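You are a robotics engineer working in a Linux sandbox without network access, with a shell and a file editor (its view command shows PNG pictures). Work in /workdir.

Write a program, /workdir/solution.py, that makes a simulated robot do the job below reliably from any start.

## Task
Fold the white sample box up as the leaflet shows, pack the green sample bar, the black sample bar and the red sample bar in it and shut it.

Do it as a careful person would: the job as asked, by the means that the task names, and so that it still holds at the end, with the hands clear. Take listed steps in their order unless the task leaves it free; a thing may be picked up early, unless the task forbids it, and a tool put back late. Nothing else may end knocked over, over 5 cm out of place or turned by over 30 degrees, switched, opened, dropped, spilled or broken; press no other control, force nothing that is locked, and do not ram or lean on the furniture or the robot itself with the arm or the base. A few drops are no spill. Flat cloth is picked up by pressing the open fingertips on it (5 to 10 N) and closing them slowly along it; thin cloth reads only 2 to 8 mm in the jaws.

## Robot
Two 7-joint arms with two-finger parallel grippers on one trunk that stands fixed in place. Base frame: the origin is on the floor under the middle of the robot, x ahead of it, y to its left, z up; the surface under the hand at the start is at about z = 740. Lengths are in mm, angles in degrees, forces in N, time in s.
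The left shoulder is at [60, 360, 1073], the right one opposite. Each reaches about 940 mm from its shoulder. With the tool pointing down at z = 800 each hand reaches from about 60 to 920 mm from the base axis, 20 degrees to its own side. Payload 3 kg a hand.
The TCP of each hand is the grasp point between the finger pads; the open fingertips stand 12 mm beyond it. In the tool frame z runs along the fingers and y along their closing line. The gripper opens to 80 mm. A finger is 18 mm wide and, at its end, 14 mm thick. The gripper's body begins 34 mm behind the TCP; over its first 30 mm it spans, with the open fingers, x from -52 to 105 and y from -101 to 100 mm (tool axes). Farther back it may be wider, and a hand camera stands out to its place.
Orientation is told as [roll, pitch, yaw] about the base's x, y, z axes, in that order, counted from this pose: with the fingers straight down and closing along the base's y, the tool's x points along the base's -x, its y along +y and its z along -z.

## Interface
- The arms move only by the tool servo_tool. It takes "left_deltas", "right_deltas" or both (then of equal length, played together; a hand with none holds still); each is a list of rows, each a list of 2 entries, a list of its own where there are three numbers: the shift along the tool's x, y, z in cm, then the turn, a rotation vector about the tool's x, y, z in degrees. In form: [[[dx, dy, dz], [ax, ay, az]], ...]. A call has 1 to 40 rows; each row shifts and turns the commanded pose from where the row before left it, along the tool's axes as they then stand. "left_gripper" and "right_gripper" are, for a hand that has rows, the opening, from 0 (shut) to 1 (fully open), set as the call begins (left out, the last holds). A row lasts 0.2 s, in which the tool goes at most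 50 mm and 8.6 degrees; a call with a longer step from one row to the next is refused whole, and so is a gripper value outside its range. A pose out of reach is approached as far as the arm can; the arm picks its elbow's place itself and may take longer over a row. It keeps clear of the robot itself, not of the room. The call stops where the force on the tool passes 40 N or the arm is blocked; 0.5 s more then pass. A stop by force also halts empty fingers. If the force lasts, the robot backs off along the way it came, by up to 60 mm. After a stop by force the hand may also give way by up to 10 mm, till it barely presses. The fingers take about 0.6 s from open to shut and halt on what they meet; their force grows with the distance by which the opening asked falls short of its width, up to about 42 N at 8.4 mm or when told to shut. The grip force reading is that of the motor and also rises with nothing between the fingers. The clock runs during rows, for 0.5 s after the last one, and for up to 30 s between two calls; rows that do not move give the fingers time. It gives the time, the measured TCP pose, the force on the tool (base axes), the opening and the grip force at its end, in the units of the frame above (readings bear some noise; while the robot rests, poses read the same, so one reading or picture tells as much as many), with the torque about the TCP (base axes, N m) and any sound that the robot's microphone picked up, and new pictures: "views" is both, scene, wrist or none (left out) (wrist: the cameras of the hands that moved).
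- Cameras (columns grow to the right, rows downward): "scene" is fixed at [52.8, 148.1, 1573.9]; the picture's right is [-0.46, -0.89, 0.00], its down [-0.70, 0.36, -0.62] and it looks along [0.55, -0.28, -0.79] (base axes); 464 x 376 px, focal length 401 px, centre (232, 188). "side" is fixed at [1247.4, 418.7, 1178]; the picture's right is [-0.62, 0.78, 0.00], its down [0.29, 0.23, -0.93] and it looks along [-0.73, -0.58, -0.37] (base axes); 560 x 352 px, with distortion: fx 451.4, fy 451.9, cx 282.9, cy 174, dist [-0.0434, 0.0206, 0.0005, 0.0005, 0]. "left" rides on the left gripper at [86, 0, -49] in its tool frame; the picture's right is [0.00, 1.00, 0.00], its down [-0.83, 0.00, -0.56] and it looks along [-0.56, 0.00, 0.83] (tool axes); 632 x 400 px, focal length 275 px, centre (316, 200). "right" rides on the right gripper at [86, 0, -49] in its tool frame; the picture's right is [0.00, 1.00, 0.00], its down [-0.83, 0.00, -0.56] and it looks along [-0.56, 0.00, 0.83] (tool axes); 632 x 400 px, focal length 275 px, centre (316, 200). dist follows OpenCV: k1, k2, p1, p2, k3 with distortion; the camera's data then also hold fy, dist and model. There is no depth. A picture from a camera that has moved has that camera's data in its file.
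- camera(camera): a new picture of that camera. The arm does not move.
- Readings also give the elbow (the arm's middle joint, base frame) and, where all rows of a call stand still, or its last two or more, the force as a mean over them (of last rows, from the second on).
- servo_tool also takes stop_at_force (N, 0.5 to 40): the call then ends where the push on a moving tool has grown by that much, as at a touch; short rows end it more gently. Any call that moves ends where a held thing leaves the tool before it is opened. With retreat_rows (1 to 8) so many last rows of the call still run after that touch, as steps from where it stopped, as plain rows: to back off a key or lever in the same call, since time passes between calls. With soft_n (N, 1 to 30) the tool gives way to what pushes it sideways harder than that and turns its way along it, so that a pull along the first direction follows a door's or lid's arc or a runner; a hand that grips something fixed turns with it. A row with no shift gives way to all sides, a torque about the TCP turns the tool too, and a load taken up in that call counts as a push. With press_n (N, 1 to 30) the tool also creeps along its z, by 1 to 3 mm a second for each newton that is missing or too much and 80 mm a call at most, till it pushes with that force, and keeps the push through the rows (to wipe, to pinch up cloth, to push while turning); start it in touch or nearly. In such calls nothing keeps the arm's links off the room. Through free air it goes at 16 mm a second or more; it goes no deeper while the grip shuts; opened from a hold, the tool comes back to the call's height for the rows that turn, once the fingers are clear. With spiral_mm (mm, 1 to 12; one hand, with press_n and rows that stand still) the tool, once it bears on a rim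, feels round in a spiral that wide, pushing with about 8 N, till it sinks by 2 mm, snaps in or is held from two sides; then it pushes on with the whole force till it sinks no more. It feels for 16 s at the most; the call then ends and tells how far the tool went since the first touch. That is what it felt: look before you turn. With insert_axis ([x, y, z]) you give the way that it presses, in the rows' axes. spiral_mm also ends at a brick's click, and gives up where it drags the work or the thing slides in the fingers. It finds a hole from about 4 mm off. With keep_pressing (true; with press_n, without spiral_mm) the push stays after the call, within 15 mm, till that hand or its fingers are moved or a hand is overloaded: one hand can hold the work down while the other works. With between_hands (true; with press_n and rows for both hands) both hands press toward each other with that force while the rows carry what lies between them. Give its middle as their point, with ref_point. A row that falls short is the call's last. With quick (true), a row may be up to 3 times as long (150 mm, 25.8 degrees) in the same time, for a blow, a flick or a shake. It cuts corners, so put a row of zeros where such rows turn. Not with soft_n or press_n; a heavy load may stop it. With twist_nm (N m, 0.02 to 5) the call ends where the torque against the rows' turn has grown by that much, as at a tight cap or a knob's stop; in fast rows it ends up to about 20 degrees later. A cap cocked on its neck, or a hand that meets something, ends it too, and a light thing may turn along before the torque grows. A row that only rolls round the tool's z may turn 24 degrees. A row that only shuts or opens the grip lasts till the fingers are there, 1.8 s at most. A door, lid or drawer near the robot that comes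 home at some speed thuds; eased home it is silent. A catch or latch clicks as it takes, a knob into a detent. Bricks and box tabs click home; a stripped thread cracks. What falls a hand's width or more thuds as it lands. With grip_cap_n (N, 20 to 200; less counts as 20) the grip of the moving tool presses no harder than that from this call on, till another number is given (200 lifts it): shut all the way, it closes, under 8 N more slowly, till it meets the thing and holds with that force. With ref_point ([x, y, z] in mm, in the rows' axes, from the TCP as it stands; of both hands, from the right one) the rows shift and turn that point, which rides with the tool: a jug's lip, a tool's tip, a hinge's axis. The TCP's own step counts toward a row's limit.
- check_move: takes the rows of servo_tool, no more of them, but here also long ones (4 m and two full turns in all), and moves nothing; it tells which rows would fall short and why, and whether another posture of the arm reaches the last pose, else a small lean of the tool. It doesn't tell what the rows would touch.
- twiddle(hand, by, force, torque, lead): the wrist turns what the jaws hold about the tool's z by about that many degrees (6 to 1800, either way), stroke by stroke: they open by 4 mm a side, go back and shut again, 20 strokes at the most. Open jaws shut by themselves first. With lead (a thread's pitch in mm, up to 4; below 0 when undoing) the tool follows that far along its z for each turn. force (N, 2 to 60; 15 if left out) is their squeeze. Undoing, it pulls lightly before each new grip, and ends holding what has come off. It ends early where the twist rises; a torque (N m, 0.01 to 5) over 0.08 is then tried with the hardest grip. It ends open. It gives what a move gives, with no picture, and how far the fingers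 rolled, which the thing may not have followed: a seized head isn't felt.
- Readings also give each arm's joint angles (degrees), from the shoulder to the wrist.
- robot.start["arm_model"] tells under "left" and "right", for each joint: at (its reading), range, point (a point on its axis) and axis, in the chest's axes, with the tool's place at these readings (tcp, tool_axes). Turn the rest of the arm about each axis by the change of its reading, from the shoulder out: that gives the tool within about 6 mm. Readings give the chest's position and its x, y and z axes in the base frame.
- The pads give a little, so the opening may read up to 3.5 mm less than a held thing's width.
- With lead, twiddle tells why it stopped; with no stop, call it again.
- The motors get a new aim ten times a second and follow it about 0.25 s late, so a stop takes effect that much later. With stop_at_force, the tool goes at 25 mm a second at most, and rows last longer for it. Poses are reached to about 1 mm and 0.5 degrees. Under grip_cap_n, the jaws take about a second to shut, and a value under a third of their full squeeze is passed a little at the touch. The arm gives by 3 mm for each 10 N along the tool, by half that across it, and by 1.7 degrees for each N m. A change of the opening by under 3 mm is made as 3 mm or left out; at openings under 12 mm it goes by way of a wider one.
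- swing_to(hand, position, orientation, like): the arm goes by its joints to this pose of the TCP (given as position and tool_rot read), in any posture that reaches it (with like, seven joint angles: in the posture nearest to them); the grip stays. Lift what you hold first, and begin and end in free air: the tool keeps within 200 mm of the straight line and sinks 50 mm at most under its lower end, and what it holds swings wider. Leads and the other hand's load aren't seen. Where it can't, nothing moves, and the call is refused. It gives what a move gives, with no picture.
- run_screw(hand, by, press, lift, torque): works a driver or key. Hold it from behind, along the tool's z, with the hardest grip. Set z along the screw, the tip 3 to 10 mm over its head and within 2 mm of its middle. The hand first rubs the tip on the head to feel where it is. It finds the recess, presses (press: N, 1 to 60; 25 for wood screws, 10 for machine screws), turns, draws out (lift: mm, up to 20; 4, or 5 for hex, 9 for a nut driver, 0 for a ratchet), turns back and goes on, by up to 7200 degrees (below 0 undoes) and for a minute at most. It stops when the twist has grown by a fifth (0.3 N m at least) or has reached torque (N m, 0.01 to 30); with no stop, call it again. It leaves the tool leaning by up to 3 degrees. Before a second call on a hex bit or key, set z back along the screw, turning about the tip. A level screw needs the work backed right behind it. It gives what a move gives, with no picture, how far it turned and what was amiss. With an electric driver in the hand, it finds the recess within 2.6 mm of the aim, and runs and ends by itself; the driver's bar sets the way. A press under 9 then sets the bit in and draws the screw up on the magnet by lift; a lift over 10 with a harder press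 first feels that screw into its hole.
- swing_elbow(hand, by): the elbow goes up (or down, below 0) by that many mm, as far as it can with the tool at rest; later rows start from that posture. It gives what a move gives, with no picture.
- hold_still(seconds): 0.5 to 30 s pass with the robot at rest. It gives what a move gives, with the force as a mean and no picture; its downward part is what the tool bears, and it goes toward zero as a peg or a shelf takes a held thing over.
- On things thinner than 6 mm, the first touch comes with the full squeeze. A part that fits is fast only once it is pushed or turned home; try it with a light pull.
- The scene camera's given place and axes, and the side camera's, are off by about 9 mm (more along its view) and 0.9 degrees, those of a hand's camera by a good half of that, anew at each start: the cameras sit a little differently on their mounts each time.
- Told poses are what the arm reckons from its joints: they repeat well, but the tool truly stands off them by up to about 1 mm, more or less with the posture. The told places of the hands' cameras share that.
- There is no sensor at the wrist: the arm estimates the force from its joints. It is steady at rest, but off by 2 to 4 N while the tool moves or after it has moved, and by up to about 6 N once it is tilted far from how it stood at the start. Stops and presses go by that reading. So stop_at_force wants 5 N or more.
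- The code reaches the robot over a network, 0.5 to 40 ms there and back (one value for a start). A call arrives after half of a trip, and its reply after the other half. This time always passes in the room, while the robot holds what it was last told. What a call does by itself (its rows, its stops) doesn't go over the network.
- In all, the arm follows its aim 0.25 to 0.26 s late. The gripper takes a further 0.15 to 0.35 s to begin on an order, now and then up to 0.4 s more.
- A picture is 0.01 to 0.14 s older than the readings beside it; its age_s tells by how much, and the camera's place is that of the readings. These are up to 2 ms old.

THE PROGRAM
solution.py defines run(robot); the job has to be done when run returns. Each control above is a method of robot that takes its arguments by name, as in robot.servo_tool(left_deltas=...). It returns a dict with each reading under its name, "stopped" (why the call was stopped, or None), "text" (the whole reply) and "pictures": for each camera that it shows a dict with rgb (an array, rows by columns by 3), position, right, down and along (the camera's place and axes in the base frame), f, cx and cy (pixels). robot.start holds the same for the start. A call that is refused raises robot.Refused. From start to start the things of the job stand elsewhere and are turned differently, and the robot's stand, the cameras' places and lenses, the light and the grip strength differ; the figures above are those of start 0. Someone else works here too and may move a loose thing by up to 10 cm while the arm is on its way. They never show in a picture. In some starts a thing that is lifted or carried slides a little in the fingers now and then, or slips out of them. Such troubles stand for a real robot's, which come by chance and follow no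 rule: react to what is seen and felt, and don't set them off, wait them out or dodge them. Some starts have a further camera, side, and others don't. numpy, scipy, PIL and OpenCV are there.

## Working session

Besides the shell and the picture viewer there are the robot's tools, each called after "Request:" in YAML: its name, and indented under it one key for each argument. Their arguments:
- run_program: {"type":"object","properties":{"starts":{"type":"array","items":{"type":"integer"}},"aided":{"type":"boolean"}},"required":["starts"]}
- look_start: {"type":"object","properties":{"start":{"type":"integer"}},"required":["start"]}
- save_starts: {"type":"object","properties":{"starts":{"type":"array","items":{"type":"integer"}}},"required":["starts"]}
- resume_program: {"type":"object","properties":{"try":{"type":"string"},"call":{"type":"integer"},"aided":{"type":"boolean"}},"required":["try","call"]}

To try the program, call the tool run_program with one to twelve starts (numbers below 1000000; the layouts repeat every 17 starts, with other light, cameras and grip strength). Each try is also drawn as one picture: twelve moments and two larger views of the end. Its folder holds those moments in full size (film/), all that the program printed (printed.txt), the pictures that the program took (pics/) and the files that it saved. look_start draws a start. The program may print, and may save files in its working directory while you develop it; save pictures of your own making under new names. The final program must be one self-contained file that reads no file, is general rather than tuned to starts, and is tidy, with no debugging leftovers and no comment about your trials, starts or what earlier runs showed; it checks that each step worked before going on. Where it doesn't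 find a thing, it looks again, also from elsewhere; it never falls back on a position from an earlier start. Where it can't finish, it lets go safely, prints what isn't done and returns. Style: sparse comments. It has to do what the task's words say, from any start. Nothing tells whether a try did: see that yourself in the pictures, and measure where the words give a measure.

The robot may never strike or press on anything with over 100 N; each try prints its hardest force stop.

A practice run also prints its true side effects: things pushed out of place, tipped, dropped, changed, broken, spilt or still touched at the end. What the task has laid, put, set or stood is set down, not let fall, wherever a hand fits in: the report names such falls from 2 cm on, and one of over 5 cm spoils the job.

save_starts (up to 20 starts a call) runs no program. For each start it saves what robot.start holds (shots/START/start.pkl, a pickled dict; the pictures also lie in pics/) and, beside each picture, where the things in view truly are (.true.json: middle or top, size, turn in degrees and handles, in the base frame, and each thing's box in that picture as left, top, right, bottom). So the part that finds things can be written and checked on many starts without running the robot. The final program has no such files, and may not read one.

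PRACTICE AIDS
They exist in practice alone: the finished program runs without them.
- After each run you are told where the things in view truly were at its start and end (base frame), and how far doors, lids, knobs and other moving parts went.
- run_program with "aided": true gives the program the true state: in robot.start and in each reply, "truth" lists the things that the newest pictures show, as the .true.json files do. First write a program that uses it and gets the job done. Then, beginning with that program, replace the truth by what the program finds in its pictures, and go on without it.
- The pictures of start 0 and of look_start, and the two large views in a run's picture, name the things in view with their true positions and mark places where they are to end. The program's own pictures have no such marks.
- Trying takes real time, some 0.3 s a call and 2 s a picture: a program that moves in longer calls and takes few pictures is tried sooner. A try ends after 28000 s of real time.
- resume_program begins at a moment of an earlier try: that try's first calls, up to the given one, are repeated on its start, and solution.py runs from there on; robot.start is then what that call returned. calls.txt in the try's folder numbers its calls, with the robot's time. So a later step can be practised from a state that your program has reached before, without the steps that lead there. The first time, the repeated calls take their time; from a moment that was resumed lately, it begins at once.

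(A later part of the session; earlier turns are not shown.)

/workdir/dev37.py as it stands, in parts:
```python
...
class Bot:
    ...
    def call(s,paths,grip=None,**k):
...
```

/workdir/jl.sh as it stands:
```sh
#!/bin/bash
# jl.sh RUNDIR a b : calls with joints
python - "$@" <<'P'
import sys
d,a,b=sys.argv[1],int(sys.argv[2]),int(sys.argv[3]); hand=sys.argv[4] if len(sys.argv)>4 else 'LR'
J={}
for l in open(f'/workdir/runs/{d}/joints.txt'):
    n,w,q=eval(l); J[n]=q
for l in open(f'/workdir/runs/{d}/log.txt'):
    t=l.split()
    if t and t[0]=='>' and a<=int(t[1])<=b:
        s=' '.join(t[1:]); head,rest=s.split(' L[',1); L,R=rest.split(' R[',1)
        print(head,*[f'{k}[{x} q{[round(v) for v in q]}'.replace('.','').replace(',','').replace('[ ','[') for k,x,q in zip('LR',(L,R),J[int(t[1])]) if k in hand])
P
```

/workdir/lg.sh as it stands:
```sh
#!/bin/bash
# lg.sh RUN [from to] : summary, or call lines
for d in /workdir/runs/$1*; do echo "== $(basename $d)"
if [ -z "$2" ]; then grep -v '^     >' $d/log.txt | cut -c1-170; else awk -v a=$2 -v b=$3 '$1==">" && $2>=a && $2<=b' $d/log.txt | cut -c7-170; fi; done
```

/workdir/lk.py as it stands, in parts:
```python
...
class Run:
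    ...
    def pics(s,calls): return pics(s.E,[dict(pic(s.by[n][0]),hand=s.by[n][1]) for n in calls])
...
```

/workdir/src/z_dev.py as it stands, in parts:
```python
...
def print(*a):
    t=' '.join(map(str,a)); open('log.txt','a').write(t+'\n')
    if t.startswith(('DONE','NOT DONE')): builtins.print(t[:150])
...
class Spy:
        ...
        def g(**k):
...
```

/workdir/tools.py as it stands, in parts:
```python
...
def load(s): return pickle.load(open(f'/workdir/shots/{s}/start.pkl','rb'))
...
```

View /workdir/v/a.png

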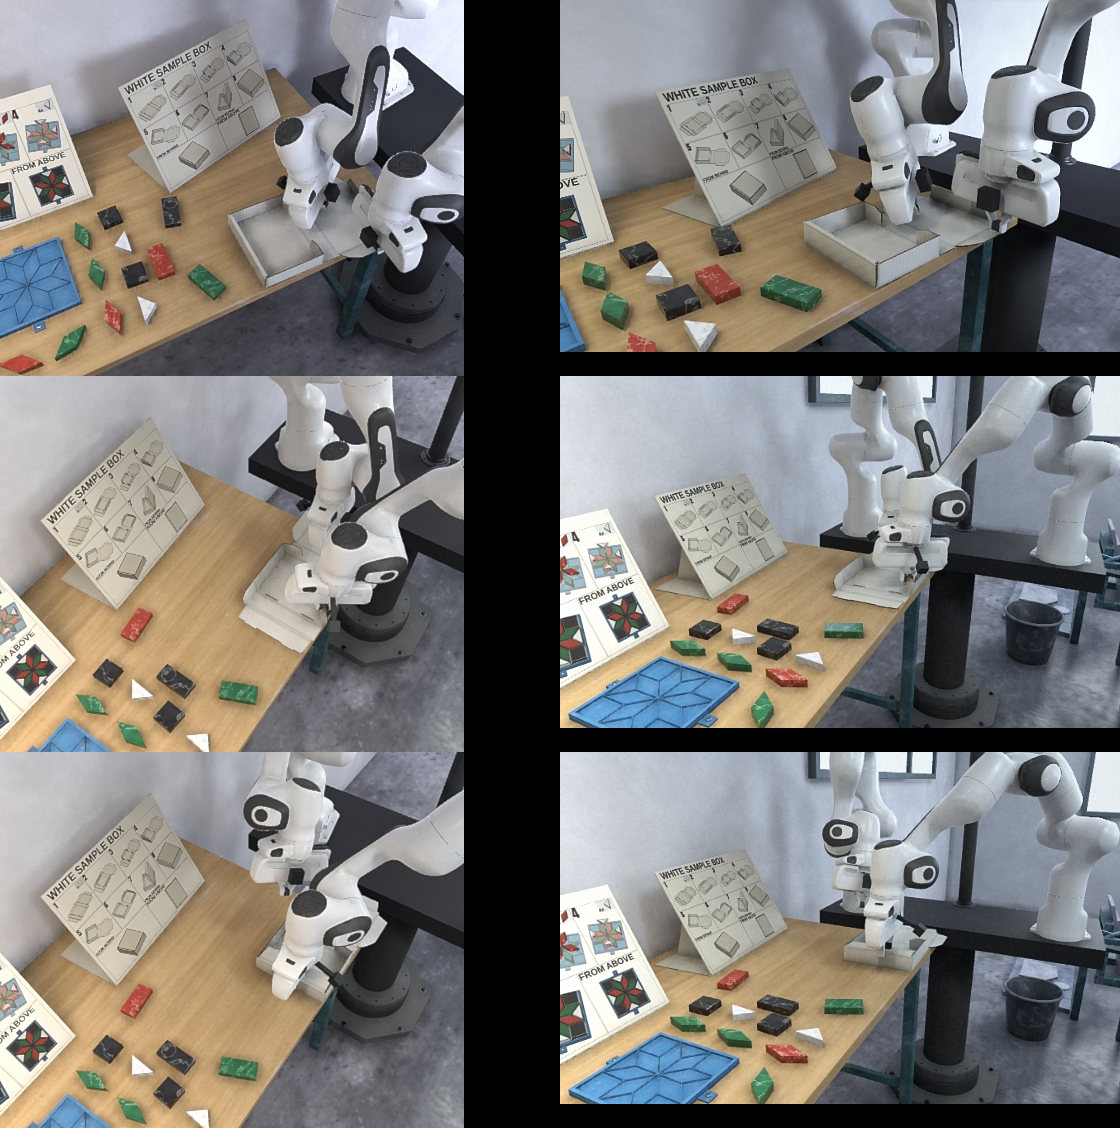

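```bash
cd /workdir && ./lg.sh 063_start10 | sed -n '/the flap/,/back wall/p' | cut -c1-120; ./lg.sh 063_start5 | sed -n '/the flap/,/back wall/p' | cut -c1-120; ./jl.sh 063_start10 268 277 | cut -c1-130;  ./jl.sh 063_start5 236 243 | cut -c1-130; sed -n 250,253p runs/063_start10/calls.txt
```

```text
239 638s up the flap 1 (585,0,-2) lf=99  
   ! 252 stopped in row 13 (left hand): the force on the tool passed its limit 
      left [387. 135. 774.] [ 32.  17.   1. 154.  -4.   9.  35.] [-1. -2. -1.] [ 1. -1. -1.]
      right [424. -37. 760.] [  42.   30.   -4.  128.   36.   38. -117.] [-2. -0.  4.] [-1.  0.  1.]
folding up a wing: stopped in row 13 (left hand): the force on the tool passed its limit at 61 N (the readings are from 
   ? 256 ['left hand out of reach, approached as far as the arm can: row 1 (row 1: the arm would meet the other arm; sho
261 679s up a wing 1 (586,1,-2) w+=12  
278 717s up a wing 2 (586,1,-1) w+=50  
296 759s up a wing 1 (586,0,-3) w-=45  
305 778s the back wall 0 (544,8,0)   
227 539s up the flap 1 (581,2,-2) lf=99  
   ! 240 stopped in row 13 (left hand): the force on the tool passed its limit 
      left [379. 135. 774.] [ 32.  17.   2. 155.  -9.   9.  41.] [ 0. -0.  2.] [ 0. -1. -1.]
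      right [420. -40. 759.] [  37.   30.    1.  129.   32.   37. -115.] [-2.  0. -2.] [-0.  0.  1.]
folding up a wing: stopped in row 13 (left hand): the force on the tool passed its limit at 51 N (the readings are from 
   ? 244 ['left hand out of reach, approached as far as the arm can: row 2 (row 2: the arm would meet the other arm; sho
249 580s up a wing 1 (582,3,-1) w+=11  
267 617s up a wing 2 (582,4,0) w+=50  
285 657s up a wing 1 (583,3,-1) w-=45  
294 675s the back wall 0 (544,9,-0)   
268 lift_edge L[-206 148 4] F[-0 -1 1] g0 q[30 20 1 155 -5 4 34] R[-167 -44 7] F[-6 -6 24] g0 q[40 30 -2 128 34 38 -116]
269 lift_edge L[-207 147 5] F[-1 -2 2] g0 q[30 20 1 155 -5 5 34] R[-167 -44 7] F[-6 -5 25] g0 q[40 30 -2 128 34 38 -116]
270 lift_edge L[-206 140 4] F[-2 0 1] g0 q[31 21 1 155 -5 5 35] R[-167 -44 7] F[-5 -6 24] g0 q[40 30 -2 128 34 38 -116]
271 lift_edge L[-206 139 5] F[-0 3 2] g0 q[31 21 1 154 -5 5 35] R[-167 -44 7] F[-5 -6 24] g0 q[40 30 -2 128 34 38 -116]
272 lift_edge L[-206 137 5] F[-2 8 2] g0 q[32 21 1 154 -5 6 35] R[-167 -44 7] F[-5 -6 25] g0 q[40 30 -2 128 34 38 -116]
273 lift_edge L[-206 136 4] F[-1 12 3] g0 q[32 21 1 154 -5 6 36] R[-166 -44 7] F[-5 -7 24] g0 q[40 30 -2 128 34 38 -116]
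274 fold_over L[-206 102 28] F[-2 3 4] g0 q[35 17 2 152 -4 11 39] R[-166 -45 7] F[-4 -7 24] g0 q[40 30 -2 128 34 38 -116]
275 fold_over L[-205 145 97] F[-1 -0 0] g0 q[28 1 4 158 0 21 31] R[-166 -44 7] F[-5 -9 25] g0 q[40 30 -2 128 34 38 -116]
276 view L[-54 133 280] F[-2 -2 1] g0 q[26 -1 -1 126 0 56 -65] R[-46 -137 281] F[-1 -1 1] g0 q[38 -1 -12 126 0 56 -65]
236 lift_edge L[-205 142 -0] F[0 1 0] g0 q[30 21 1 155 -10 4 39] R[-167 -44 6] F[-7 -4 15] g0 q[37 30 1 129 33 37 -115]
237 lift_edge L[-205 140 -0] F[0 4 0] g0 q[31 21 1 155 -10 4 39] R[-167 -44 6] F[-7 -4 16] g0 q[37 30 1 129 32 37 -115]
238 lift_edge L[-205 139 -1] F[1 11 2] g0 q[31 21 0 155 -10 4 40] R[-166 -44 6] F[-5 -5 15] g0 q[37 30 1 129 32 37 -115]
239 lift_edge L[-205 139 -1] F[1 12 2] g0 q[31 22 0 155 -10 4 40] R[-166 -44 6] F[-5 -6 15] g0 q[37 30 1 129 32 37 -115]
242 fold_over L[-206 127 22] F[0 -0 2] g0 q[32 17 2 155 -9 9 41] R[-165 -45 8] F[-2 -0 -2] g0 q[37 30 1 129 32 37 -115]
243 let_go L[-206 127 72] F[-0 1 2] g0 q[30 7 5 157 -5 17 38] R[-165 -45 8] F[-3 1 -2] g0 q[37 30 1 129 32 37 -115]
250 664.9 s servo_tool
251 666.2 s servo_tool
252 669.2 s servo_tool
253 669.3 s camera
```

```bash
cd /workdir && ./jl.sh 063_start4 102 128 | cut -c1-150; ./jl.sh 063_start4 134 186 | cut -c1-150 | grep -v view
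```

```text
102 hold_down L[150 45 105] F[-2 -0 -0] g0 q[26 43 8 88 9 47 -83] R[-111 -105 111] F[-1 1 0] g0 q[46 -5 -22 163 5 20 -162]
103 hold_down L[151 20 10] F[-2 -1 0] g0 q[28 56 8 80 8 41 -82] R[-111 -104 112] F[-1 1 -0] g0 q[46 -5 -22 163 5 20 -162]
104 hold_down L[151 19 5] F[-2 1 9] g0 q[28 57 8 80 8 41 -82] R[-111 -104 112] F[-1 1 -0] g0 q[46 -5 -22 163 5 20 -162]
105 hold_down L[151 19 5] F[-3 1 10] g0 q[28 57 8 80 8 41 -82] R[-111 -104 112] F[-1 1 -0] g0 q[46 -5 -22 163 5 20 -162]
106 fold_ear L[152 19 5] F[-4 2 11] g0 q[28 57 8 80 8 41 -82] R[-112 -118 52] F[0 0 -2] g26 q[111 -41 -120 158 -67 13 -128]
107 fold_ear L[152 19 5] F[-3 0 10] g0 q[28 57 8 80 8 41 -82] R[-111 -107 26] F[1 -0 -0] g26 q[122 -42 -130 155 -75 8 -120]
108 fold_ear L[152 19 5] F[-4 1 11] g0 q[28 57 8 80 8 41 -82] R[-111 -98 28] F[-1 -0 1] g6 q[135 -31 -127 153 -72 21 -106]
109 fold_ear L[151 18 5] F[-3 -1 9] g0 q[28 57 8 80 8 41 -82] R[-45 -77 30] F[-1 1 -1] g6 q[145 -34 -131 143 -60 25 29]
110 fold_ear L[151 18 5] F[-3 -1 9] g0 q[28 57 8 80 8 41 -82] R[-45 -77 30] F[-1 1 -1] g6 q[145 -34 -131 143 -60 25 29]
111 fold_ear L[151 18 5] F[-3 -1 9] g0 q[28 57 8 80 8 41 -82] R[-78 -65 93] F[-1 1 -1] g14 q[122 -32 -105 150 -57 33 -30]
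112 view L[-47 136 280] F[1 -2 -0] g0 q[35 -5 5 130 0 54 -51] R[-53 -132 281] F[-0 1 -1] g14 q[85 -44 -61 144 -41 68 -39]
113 straighten L[-47 136 280] F[-1 -3 -0] g0 q[35 -5 5 130 0 54 -51] R[-52 -133 280] F[-0 1 -0] g14 q[19 -21 0 147 0 54 -72]
116 hold_down L[115 105 111] F[-0 0 -1] g0 q[37 33 -6 105 10 41 25] R[-200 -45 105] F[-1 0 -1] g0 q[41 -10 5 172 27 13 -71]
117 hold_down L[115 104 111] F[-1 0 -1] g0 q[37 33 -6 105 10 41 25] R[-200 -20 9] F[-2 1 -1] g0 q[33 21 23 155 84 -4 -120]
118 hold_down L[115 105 111] F[-1 0 -2] g0 q[37 33 -6 105 10 41 25] R[-200 -19 4] F[-1 5 28] g0 q[31 23 25 152 94 -6 -131]
119 fold_ear L[114 111 55] F[-2 0 -2] g26 q[27 38 3 108 22 29 11] R[-200 -19 4] F[-1 5 29] g0 q[31 23 25 152 94 -5 -130]
120 fold_ear L[115 104 27] F[-1 0 -0] g26 q[28 42 4 106 22 27 11] R[-200 -19 4] F[-1 5 30] g0 q[31 23 25 152 94 -5 -130]
121 fold_ear L[115 100 28] F[0 1 -0] g6 q[38 43 -6 102 13 34 23] R[-200 -19 4] F[-1 5 29] g0 q[31 23 25 152 94 -5 -130]
124 fold_ear L[39 75 29] F[-1 -0 -1] g7 q[15 39 22 114 -22 28 -93] R[-200 -20 5] F[-2 0 2] g0 q[32 23 25 152 94 -5 -131]
125 let_go L[38 75 29] F[-1 -0 -1] g17 q[15 39 22 114 -22 28 -93] R[-201 -20 4] F[-4 -0 5] g0 q[32 23 25 152 94 -5 -130]
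126 let_go L[38 79 78] F[-3 -1 -3] g17 q[12 33 25 116 -19 32 -95] R[-201 -20 4] F[-3 0 5] g0 q[31 23 25 152 94 -5 -130]
127 let_go L[38 79 105] F[-1 -1 -3] g17 q[11 30 27 116 -18 35 -96] R[-201 -20 4] F[-3 0 5] g0 q[31 23 25 152 94 -5 -130]
128 let_go L[38 79 104] F[-2 -2 -2] g17 q[11 30 27 116 -18 35 -96] R[-200 -27 54] F[-1 1 -2] g0 q[43 7 11 165 55 4 -92]
134 hold_down L[116 105 111] F[-1 -1 0] g0 q[32 33 0 104 6 41 28] R[-200 -45 104] F[-0 1 -1] g0 q[43 -9 3 172 28 13 -71]
135 hold_down L[116 105 112] F[-1 -1 0] g0 q[32 33 0 104 6 41 28] R[-199 -20 8] F[-0 1 0] g0 q[35 21 21 154 88 -3 -124]
136 hold_down L[115 105 112] F[-1 -1 -0] g0 q[32 33 0 104 6 41 28] R[-199 -20 4] F[-1 3 26] g0 q[35 23 21 151 96 -4 -132]
137 fold_ear L[116 115 55] F[-0 -2 -2] g26 q[18 38 12 110 22 25 8] R[-199 -20 4] F[-1 3 27] g0 q[35 23 21 151 96 -4 -132]
138 fold_ear L[115 106 28] F[-1 -1 -0] g26 q[19 42 12 108 22 23 9] R[-199 -20 4] F[-1 3 27] g0 q[35 23 21 151 96 -4 -132]
139 fold_ear L[116 99 29] F[-1 -1 0] g6 q[34 43 -2 102 9 34 25] R[-199 -20 4] F[-1 3 27] g0 q[35 23 21 151 96 -4 -132]
140 fold_ear L[40 76 31] F[-0 -0 1] g6 q[12 40 25 113 -26 30 -91] R[-199 -20 4] F[-1 2 27] g0 q[35 23 21 151 96 -4 -132]
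141 fold_ear L[40 76 31] F[-1 -0 2] g6 q[12 40 25 113 -26 30 -91] R[-199 -20 4] F[-1 3 27] g0 q[35 23 21 151 96 -4 -132]
142 fold_ear L[77 63 95] F[-1 -1 1] g14 q[21 35 16 107 -9 38 -43] R[-199 -20 4] F[-1 3 27] g0 q[35 23 21 151 96 -4 -132]
144 straighten L[-49 135 280] F[-2 -2 -1] g14 q[29 -5 10 130 1 54 -51] R[-51 -134 279] F[-1 1 -1] g0 q[25 -21 -7 147 -3 54 -69]
147 hold_down L[-202 46 105] F[-1 0 -0] g0 q[39 10 19 147 4 17 -36] R[115 -104 111] F[-1 -0 0] g0 q[23 23 -7 122 11 35 7]
148 hold_down L[-202 21 9] F[0 -1 -0] g0 q[48 28 11 140 -5 5 -28] R[115 -104 111] F[-0 -0 0] g0 q[23 23 -7 122 11 35 7]
149 hold_down L[-201 22 4] F[-4 3 16] g0 q[48 29 10 140 -5 5 -28] R[115 -103 111] F[-1 -0 0] g0 q[23 23 -7 122 11 35 7]
150 fold_ear L[-201 22 4] F[-4 3 16] g0 q[48 29 10 140 -5 5 -28] R[114 -109 55] F[-0 2 -1] g26 q[12 30 3 122 27 28 -10]
151 fold_ear L[-201 22 4] F[-4 3 16] g0 q[48 29 10 140 -5 5 -28] R[114 -103 28] F[-1 -0 0] g26 q[12 33 4 120 28 26 -11]
152 fold_ear L[-201 22 4] F[-4 3 16] g0 q[48 29 10 140 -5 5 -28] R[114 -99 29] F[0 1 -1] g6 q[24 34 -6 120 17 26 3]
153 fold_ear L[-200 21 4] F[-2 0 14] g0 q[48 29 10 139 -5 5 -28] R[39 -76 30] F[1 1 1] g6 q[-4 29 22 133 -19 20 -112]
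154 fold_ear L[-200 21 4] F[-2 1 15] g0 q[48 29 10 139 -5 5 -28] R[39 -76 30] F[1 1 0] g6 q[-4 29 22 133 -19 20 -112]
155 fold_ear L[-200 21 4] F[-2 1 15] g0 q[48 29 10 139 -5 5 -28] R[75 -62 94] F[-0 1 -1] g14 q[9 22 11 127 -1 30 -65]
159 hold_down L[189 24 95] F[-2 -0 -0] g0 q[30 55 6 67 -6 58 -52] R[-41 -29 106] F[0 1 -0] g0 q[6 10 16 148 -74 5 43]
160 hold_down L[189 24 95] F[-1 -0 0] g0 q[30 55 6 67 -6 58 -52] R[-41 -4 13] F[-1 1 0] g0 q[12 29 13 134 -109 9 79]
161 hold_down L[189 24 95] F[-1 -1 0] g0 q[30 55 6 67 -6 58 -52] R[-41 -4 7] F[-0 -0 9] g0 q[11 30 13 133 -111 10 80]
162 hold_down L[189 24 95] F[-1 -1 -0] g0 q[30 55 6 67 -6 58 -52] R[-41 -4 6] F[-1 -1 19] g0 q[11 30 13 133 -111 10 81]
163 hold_down L[189 24 96] F[-1 -0 -0] g0 q[30 55 6 67 -6 58 -52] R[-41 -4 6] F[-1 -2 22] g0 q[11 30 13 133 -111 10 81]
164 lift_edge L[189 24 45] F[-2 -0 1] g0 q[30 60 6 66 -6 54 -52] R[-41 -4 6] F[-2 -2 22] g0 q[11 30 13 133 -111 10 81]
165 lift_edge L[189 24 5] F[-1 1 -0] g0 q[31 65 6 63 -7 52 -52] R[-41 -4 6] F[-2 -1 22] g0 q[11 30 13 133 -111 10 81]
166 lift_edge L[189 24 0] F[-1 1 1] g0 q[31 65 6 63 -7 52 -52] R[-41 -4 6] F[-1 -1 22] g0 q[11 30 13 133 -111 10 81]
167 lift_edge L[189 24 1] F[-1 0 -1] g0 q[31 65 6 63 -7 52 -52] R[-41 -4 6] F[-1 -1 22] g0 q[11 30 13 133 -111 10 81]
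168 lift_edge L[181 24 0] F[0 -1 -1] g0 q[31 64 6 66 -7 51 -52] R[-41 -4 6] F[-1 -1 22] g0 q[11 30 13 133 -111 10 81]
169 lift_edge L[180 24 0] F[2 -2 0] g0 q[31 64 6 66 -7 50 -52] R[-41 -4 6] F[-1 -1 22] g0 q[11 30 13 133 -111 10 81]
170 lift_edge L[180 25 0] F[6 -2 1] g0 q[31 63 6 67 -7 50 -52] R[-41 -4 6] F[-1 -1 22] g0 q[11 30 13 133 -111 10 81]
171 lift_edge L[179 26 1] F[11 -2 -0] g0 q[31 63 6 68 -7 49 -51] R[-41 -4 6] F[-2 -1 22] g0 q[11 30 13 133 -111 10 81]
172 lift_front L[119 26 70] F[3 3 2] g0 q[32 46 7 88 -7 46 -48] R[-42 -4 6] F[-3 -0 21] g0 q[11 30 13 133 -111 10 81]
173 lift_front L[120 25 68] F[1 1 1] g38 q[30 49 9 83 -5 53 -51] R[-42 -4 6] F[-4 -1 21] g0 q[11 30 13 133 -111 10 81]
174 lift_front L[61 24 45] F[-0 3 10] g39 q[26 55 14 75 3 71 -55] R[-42 -4 6] F[-3 -1 21] g0 q[11 30 13 133 -112 10 81]
175 lift_front L[62 24 49] F[-3 -2 1] g44 q[25 63 16 61 6 86 -55] R[-42 -4 6] F[-4 -1 22] g0 q[11 30 13 133 -111 10 81]
176 lift_front L[63 24 49] F[-2 -0 3] g44 q[25 63 16 61 6 86 -55] R[-99 -121 110] F[0 1 -1] g0 q[4 1 5 158 -105 -2 63]
177 fold_front L[61 24 47] F[-0 -2 5] g40 q[26 55 15 76 3 71 -54] R[-99 -120 110] F[-0 1 -0] g0 q[4 1 5 158 -104 -2 62]
178 fold_front L[62 23 41] F[-1 -2 9] g37 q[28 49 13 87 0 57 -52] R[-99 -120 110] F[-0 0 -0] g0 q[4 1 5 158 -104 -2 62]
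179 fold_front L[64 23 42] F[-4 1 18] g33 q[32 44 8 95 -3 45 -49] R[-99 -120 111] F[0 0 -0] g0 q[4 1 5 158 -104 -2 62]
180 fold_front L[65 22 43] F[-9 5 28] g32 q[34 43 6 98 -6 39 -46] R[-99 -120 111] F[0 0 -0] g0 q[4 1 5 158 -104 -2 62]
183 fold_front L[67 22 45] F[-2 1 7] g42 q[34 43 7 98 -5 41 -46] R[-99 -121 110] F[0 -0 -0] g0 q[4 1 5 158 -104 -2 62]
184 let_go L[67 22 44] F[-2 0 5] g80 q[34 43 7 98 -6 41 -46] R[-99 -120 110] F[0 -0 -0] g0 q[4 1 5 158 -104 -2 62]
185 let_go L[67 23 92] F[-1 -2 -1] g80 q[34 38 7 99 -5 45 -46] R[-99 -120 110] F[0 0 -0] g0 q[4 1 5 158 -104 -2 62]
186 let_go L[67 22 102] F[-1 -2 -1] g80 q[33 37 8 99 -5 46 -46] R[-99 -121 110] F[0 0 -1] g0 q[4 1 5 158 -104 -2 62]
```

```bash
cd /workdir && for d in 054_start0 054_start2 054_start5 054_start6 054_start8 063_start0 063_start5 063_start10 063_start11 063_start14 063_start4; do echo "$d $(grep -E ' s[+-]=' runs/$d/log.txt | grep -v '^     >' | grep -oE ' s[+-]=[0-9]+' | head -4 | tr -d '\n')"; grep -E '^     > [0-9]+ (fold_front|seat_tabs)' runs/$d/log.txt | head -12 | sed -E 's/^ +> [0-9]+ ([a-z_]+) L\[ *([-0-9. ]+)\] F\[ *([-0-9. ]+)\] g([0-9]+).*/\2|\3|\4/' | awk -F'|' '{split($1,p," ");split($2,f," "); printf "z%d:%d,%d/g%d  ",p[3],f[1],f[3],$3} END{print ""}'; done
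```

```text
054_start0  s+=78 s-=77 s+=89 s-=89
z46:0,6/g40  z41:-2,5/g36  z38:-2,9/g34  z34:-3,13/g30  z20:-2,5/g26  z11:2,5/g26  z11:2,6/g20  z11:1,3/g14  z11:-2,4/g12  z11:0,5/g9  z13:-1,-1/g30  z13:0,0/g9  
054_start2  s+=76 s-=78 s+=73 s+=89
z45:0,5/g41  z39:-1,8/g37  z38:-2,15/g35  z31:-3,13/g29  z17:0,3/g25  z19:0,-1/g25  z11:1,4/g25  z10:1,3/g19  z10:0,-1/g14  z10:-1,0/g12  z10:0,2/g9  z13:-1,-1/g30  
054_start5  s+=79 s-=78 s+=76 s+=89
z47:0,8/g41  z41:-1,7/g36  z38:-2,13/g34  z30:-1,7/g29  z20:-1,6/g26  z11:2,6/g27  z10:1,5/g20  z10:-1,5/g16  z10:-3,5/g15  z10:-3,6/g15  z12:1,0/g21  z12:0,1/g9  
054_start6  s+=77 s-=78 s+=74 s+=89
z46:-3,7/g41  z41:-2,6/g36  z38:-2,10/g34  z30:0,5/g28  z20:-2,4/g26  z11:2,6/g27  z11:-1,5/g20  z10:-2,4/g14  z11:-4,6/g12  z10:-4,6/g9  z12:-3,0/g30  z12:-3,0/g9  
054_start8  s+=79 s-=75 s-=72 s-=76
z47:1,5/g40  z41:-1,4/g36  z40:-5,15/g34  z39:-6,24/g31  z19:-3,3/g26  z8:0,2/g26  z9:0,2/g18  z9:0,0/g13  z9:0,1/g10  z9:-1,2/g9  z12:0,0/g30  z12:1,0/g9  
063_start0  s+=78 s-=78 s-=75 s+=89
z46:0,6/g40  z40:0,5/g36  z37:-3,10/g34  z32:-2,13/g29  z19:0,5/g24  z9:0,4/g25  z8:0,3/g19  z9:0,0/g13  z9:-1,2/g12  z9:-2,2/g9  z9:-2,2/g9  z9:1,2/g9  
063_start5  s+=78 s-=78 s+=89 s-=89
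z46:0,7/g41  z40:0,8/g36  z37:-2,11/g34  z29:1,7/g28  z19:-1,7/g26  z10:0,6/g26  z10:0,6/g21  z10:1,4/g16  z10:-2,5/g15  z10:1,7/g13  z10:2,7/g12  z10:1,8/g9  
063_start10  s+=79 s-=78 s+=74 s+=88
z45:0,7/g41  z39:-1,7/g36  z37:-3,11/g34  z28:-3,7/g29  z19:-3,7/g26  z10:-2,6/g27  z9:-2,6/g21  z9:-1,2/g17  z9:-4,3/g16  z10:-3,6/g16  z10:-2,6/g15  z58:-2,2/g40  
063_start11  s+=77 s-=77 s+=73 s+=89
z46:1,5/g41  z41:2,6/g37  z38:-1,11/g34  z35:0,15/g30  z21:2,1/g25  z21:3,6/g25  z10:4,4/g25  z9:2,2/g20  z10:2,1/g14  z9:-2,3/g12  z9:0,2/g9  z9:0,2/g9  
063_start14  s+=78 s-=76 s+=75 s+=89
z46:1,6/g40  z41:-1,4/g37  z38:0,10/g34  z30:0,4/g29  z20:-1,6/g26  z10:0,6/g26  z10:1,5/g19  z10:2,4/g14  z10:0,4/g13  z10:1,6/g9  z10:1,6/g9  z10:0,6/g9  
063_start4  s+=77 s-=78 s+=70 s+=64
z47:0,5/g40  z41:-1,9/g37  z42:-4,18/g33  z43:-9,28/g32  z45:-2,7/g42  z53:4,17/g46  z49:4,19/g46  z44:2,20/g46  z41:3,24/g45  z38:6,37/g45  z40:-1,6/g45  z51:5,13/g47  
```

```bash
cd /workdir && python - <<'P'
import pickle,glob,os
for d in sorted(glob.glob('runs/054*')+glob.glob('runs/063*')):
    L=pickle.load(open(d+'/looks.pkl','rb')); o=[]
    for l in L:
        if 'side' in l['doing'] or 'in an ear' in l['doing']:
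            T=l['truth']; g=lambda n:T.get('white sample box '+n,{}).get('now',float('nan'))
            a=l['state']['angle']
            if g('right side')>5 and g('left side')>5:
                o.append(f"{g('right side'):.0f}({a['side',1]:.0f})/{g('left side'):.0f}({a['side',-1]:.0f})")
    print(os.path.basename(d),round(L[-1]['state']['left_edge']-92),' '.join(o))
P
```

```text
054_start0 8 78(78)/77(76) 76(76)/77(76) 76(76)/74(74) 76(76)/74(74) 76(76)/76(75)
054_start2 -42 76(76)/78(66) 74(74)/78(77) 74(74)/76(75) 73(73)/76(75) 73(73)/76(75)
054_start4 -94 
054_start5 8 79(79)/78(77) 76(76)/78(76) 76(76)/76(75) 76(77)/76(75) 76(77)/75(74)
054_start6 58 77(77)/78(77) 76(71)/78(77) 76(77)/78(78) 76(77)/76(75) 74(75)/76(75) 74(75)/76(76)
054_start8 56 79(78)/75(75) 77(76)/75(74) 77(77)/74(73) 77(76)/74(73) 77(76)/72(72)
063_start0 6 78(78)/78(77) 77(76)/78(77) 77(76)/76(75) 76(75)/76(75) 76(75)/75(74)
063_start10 8 79(79)/78(78) 76(77)/78(78) 76(77)/76(75) 74(76)/76(75) 74(75)/76(75)
063_start11 58 77(77)/77(76) 75(75)/77(76) 75(75)/76(74) 73(74)/76(75) 73(74)/74(74)
063_start14 -44 78(77)/76(75) 76(76)/76(76) 76(76)/74(73) 75(75)/74(73) 75(75)/75(75)
063_start4 -94 77(77)/78(78) 75(76)/78(77) 75(76)/78(67) 75(76)/76(67) 70(71)/76(66) 64(64)/76(76) 64(64)/77(77)
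063_start5 8 78(78)/78(76) 76(76)/78(76) 76(76)/76(75) 76(76)/76(75) 76(76)/75(74)
```

```bash
cd /workdir
cat lk.py t5.py; ./lg.sh 063_start10 | sed -n '/the back wall/,$p' | cut -c1-110
```

```text
from vt import *
import glob,json
from tools import pic
def undump(x):
    if isinstance(x,tuple): return (Frame if x[0]=='F' else Bar)(*x[1:])
    if isinstance(x,dict): return {k:undump(v) for k,v in x.items()}
    return [undump(v) for v in x] if isinstance(x,list) else x
class Run:
    def __init__(s,name):
        s.name=name; s.d=f'/workdir/runs/{name}'; s.looks=pickle.load(open(s.d+'/looks.pkl','rb')); s.shots=pickle.load(open(s.d+'/shots.pkl','rb'))
        s.files=sorted(f for f in glob.glob(s.d+'/pics/*.png') if f.endswith(('left.png','right.png')) and '/000_' not in f)
        s.files.sort(key=lambda f:int(f.split('/')[-1].split('_')[0])); assert len(s.files)==len(s.shots),(len(s.files),len(s.shots))
        s.by={n:(f,h) for (n,h,_,_),f in zip(s.shots,s.files)}
        s.E=Eyes(R())
        A=s.pics([n for n,*_ in s.shots[:6]]); s.E.calibrate(A,truebox(s.looks[0]['truth']) if s.looks[0]['truth'] else undump(s.looks[0]['state']['box']))
    def pics(s,calls): return pics(s.E,[dict(pic(s.by[n][0]),hand=s.by[n][1]) for n in calls])
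    def look(s,i):
        l=s.looks[i]; T=l['truth']; st=undump(l['state'])
        ang={p:float(T['white sample box '+NAMES[p]]['now']) if 'white sample box '+NAMES[p] in T else None for p in HINGES}
        return s.pics([n for n,_ in l['shots']]),Frame(*l['before']['box']),dict(l['before']['angle']),truebox(T) if 'white sample box' in T else None,ang,st
    def bars(s,i):
        T=s.looks[i]['truth']; return {k:Bar(*T[k+' sample bar']['centre'][:2],T[k+' sample bar']['yaw']+90,T[k+' sample bar']['foot_top_z'][0]-TABLE) for k in SLOTS if k+' sample bar' in T}
"find_bar on saved pictures: python t5.py runs"
import os; os.environ['OMP_NUM_THREADS']='1'; os.environ['OPENBLAS_NUM_THREADS']='1'
from lk import *
import sys; cv2.setNumThreads(1)
from multiprocessing import Pool
def one(name):
    r=Run(name); E=r.E; out=[]; stat={1:[],2:[]}; left=r.looks[0]['state']['left_edge']; rat=[]; t0=time.time()
    S=r.shots[6:]; i=0; box={n:l for l in r.looks for n,_ in l['shots']}; prevT={}
    while i<len(S):
        two=i+1<len(S) and S[i+1][0]==S[i][0]+1; g=S[i:i+1+two]; i+=1+two; n,h,doing,T=g[-1]; prevT.update(T)
        if two and n in box and 'bar' not in doing: continue
        P=r.pics([x[0] for x in g])
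        for k in SLOTS:
            if not two and k not in doing: continue
            tb=prevT.get(k+' sample bar')
            if tb is None: continue
            tb=Bar(*tb['centre'][:2],tb['yaw']+90,tb['centre'][2]-749); Eyes.fits=[]
            b=E.find_bar(P,k,grid(range(350,1050,6),range(-560,left,6)),None) if two else E.find_bar(P,k,tb.xy+3+grid(around(0,120,5),around(0,120,5)),Bar(*tb.values+[3,-3,3,0,0,0]))
            vis=len(BarFit(P,k,tb).views); R_=sorted([round(float(f[0]),2) for f in E.fits])[::-1]
            if b is None:
                if vis: out.append(f'{n} {k} MISSED views{vis} {R_} at {tb.values[:4]}')
                elif R_: rat.append((1,R_[0]))
                continue
            e=np.r_[b.xy-tb.xy,b.z-tb.z*(tb.z>4),wrap(b.yaw-tb.yaw,180)]
            if np.abs(e).max()>3.5 or not b.level: out.append(f'{n} {k} views{vis} {e} {b.values[4:]} {R_} at {tb.values[:4]}')
            else: stat[len(P)].append(e); rat.append((R_[0],max([f[0] for f in E.fits if f[1] and np.linalg.norm(f[1].xy-b.xy)>30],default=0)))
    rat=np.array(rat)
    return f'== {name} '+' '.join(f'{np.mean(v,0)}+-{np.std(v,0)}' for v in stat.values() if v)+f' min true {rat[:,0].min():.2f} max false {rat[:,1].max():.2f} {time.time()-t0:.0f}s\n'+'\n'.join(out[:int(os.environ.get("N",6))])+f' ({len(out)})'
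if __name__=='__main__':
    with Pool(2) as p: print('\n'.join(p.map(one,sys.argv[1:],1)))
305 778s the back wall 0 (544,8,0)   
319 815s the back wall 1 (546,8,0) bw=33  
326 832s the back wall 1 (546,8,0)   
   bar error 326 black [123. 131.   0. -77.] [774.0, -197.0, 749.0] 0
336 852s the green bar 1 (546,8,0)   
   bar error 336 black [122. 131.   0. -76.] [774.0, -197.0, 749.0] 0
350 882s the green bar 2 (546,8,0)   
   bar error 350 black [122. 131.   0. -76.] [774.0, -197.0, 749.0] 0
   bar error 350 red [15. 18.  0. 86.] [851.0, -73.0, 749.0] 0
   bar error 350 black [122. 131.   0. -76.] [774.0, -197.0, 749.0] 0
   bar error 350 red [15. 18.  0. 86.] [851.0, -73.0, 749.0] 0
   bar error 353 black None [774.0, -197.0, 749.0] 0
packing the black bar: the bar is no longer there
359 902s the black bar 1 (546,8,0)   
   bar error 359 black [-166.  259.    0.   17.] [774.0, -197.0, 749.0] 0
   bar error 362 black None [774.0, -197.0, 749.0] 0
packing the black bar: the bar is no longer there
367 919s the black bar 2 (546,8,0)   
   bar error 367 black [-166.  261.    0.   20.] [774.0, -197.0, 749.0] 0
   bar error 370 black None [774.0, -197.0, 749.0] 0
packing the black bar: the bar is no longer there
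375 935s the black bar 3 (546,8,0)   
   bar error 378 green None [542.0, 48.0, 752.0] 0
390 968s the black bar 4 (546,8,0)   
   bar error 390 red [ 2. 20.  0. 86.] [851.0, -73.0, 749.0] 0
404 997s the black bar 5 (546,8,0)   
   bar error 404 red [ 4. 20.  0. 88.] [851.0, -73.0, 749.0] 0
   bar error 404 red [ 6. 20.  0. 81.] [851.0, -73.0, 749.0] 0
412 1016s the red bar 1 (546,8,0)   
422 1040s the red bar 2 (546,8,0)   
   ! 429 stopped in row 8 (right hand): the held thing left the tool; the comma
packing the red bar: stopped in row 8 (right hand): the held thing left the tool; the commanded pose is now th
435 1065s the red bar 3 (546,8,0)   
449 1094s the red bar 4 (546,8,0)   
466 1130s the lid 1 (547,6,1) bw=88 lid=77 w+=87 w-=87 ERR lf-23 w++9 w-+9 
480 1163s the lid 2 (547,6,1) lid=92 ERR lf-34 w+-10 w--8 
DONE 1163
```

```bash
cd /workdir && cat > t9.py <<'P'
"python t9.py RUN colour call... : sheet of pictures and marble maps"
from lk import *
import sys
r=Run(sys.argv[1]); k=sys.argv[2]; rows=[]
for n in map(int,sys.argv[3:]):
    p=r.pics([n])[0]; im=cv2.imread(r.by[n][0])[:268]
    m=(np.dstack([p.marble[k],p.glare*0.6,p.wood*0.4])*255).astype(np.uint8)
    rows.append(np.hstack([im,m]))
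cv2.imwrite('v/a.png',np.vstack(rows))
P
python - <<'P'
import pickle
print([(n,h) for n,h,d,T in pickle.load(open('/workdir/runs/063_start10/shots.pkl','rb')) if 318<n<380])
P
python t9.py 063_start10 black 321 322 358 359; cat vt.py
```

```text
[(319, -1), (322, 1), (323, -1), (325, 1), (326, -1), (329, 1), (335, 1), (336, -1), (339, 1), (349, 1), (350, -1), (353, -1), (358, 1), (359, -1), (362, 1), (366, 1), (367, -1), (370, 1), (374, 1), (375, -1), (377, 1), (378, -1)]
import pickle,time,numpy as np,cv2
from tools import sheet
G={}; exec(''.join(open(f'/workdir/src/{f}.py').read() for f in ('a_base','b_eyes','c_job')),G); globals().update({k:v for k,v in G.items() if k[0]!='_'})
np.set_printoptions(precision=1,suppress=True,linewidth=200)
class R:
    def camera(s,camera): return {'pictures':{camera:s.shot}}
def pics(E,shots):
    out=[]
    for c in shots: E.robot.shot=c; p=E.picture(c['hand']); p.rgb=c['rgb']; out.append(p)
    return out
def overlay(p,slabs,k=2,rim=None,im=None):
    im=cv2.resize(p.rgb[:290],None,fx=k,fy=k,interpolation=cv2.INTER_CUBIC) if im is None else im; e=Edges(p,slabs,rim or BLANK_RIM)
    for q,c in zip(e.pixels(slabs),e.cut): cv2.circle(im,tuple(np.rint((q+.5)*k-.5).astype(int)),1,(255,0,0) if c else (0,0,255),-1)
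    return im
SHORT={'front':'fw','top':'wt','inner':'iw','back':'bw','lid':'lid','flap':'lf'}
for s_,c_ in ((1,'+'),(-1,'-')): SHORT.update({('side',s_):'s'+c_,('wing',s_):'w'+c_,('ear',s_,1):'fe'+c_,('ear',s_,-1):'be'+c_})
NAMES={'front':'front wall','top':'wall top','inner':'inner wall','back':'back wall','lid':'lid','flap':'lid flap'}
for s_,n in ((1,'right'),(-1,'left')): NAMES.update({('side',s_):n+' side',('wing',s_):n+' lid wing',('ear',s_,1):n+' front ear',('ear',s_,-1):n+' back ear'})
def truebox(T):
    "box frame from the pivots/centres of the truth"
    b=T['white sample box']; c=np.array(b['centre'][:2]); d=[]
    for a,z in (('right side','left side'),('right front ear','left front ear'),('right back ear','left back ear')):
        a,z=(T.get('white sample box '+k) for k in (a,z))
        if a and z and abs(a['now']-z['now'])<20: d.append(np.array(a['pivot'][:2])-z['pivot'][:2])
    yaw=bearing(np.sum(d,0))-90 if d else b['yaw']-90
    return Frame(*c,np.clip(yaw,b['yaw']-90.5,b['yaw']-89.5))Traceback (most recent call last):
  File "/workdir/t9.py", line 6, in <module>
    p=r.pics([n])[0]; im=cv2.imread(r.by[n][0])[:268]
      ~~~~~~^^^^^
  File "/workdir/lk.py", line 16, in pics
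    def pics(s,calls): return pics(s.E,[dict(pic(s.by[n][0]),hand=s.by[n][1]) for n in calls])
                                                 ~~~~^^^
KeyError: 321
```

```bash
cd /workdir && python t9.py 063_start10 black 322 323 358 359
```

```text
(no output)
```

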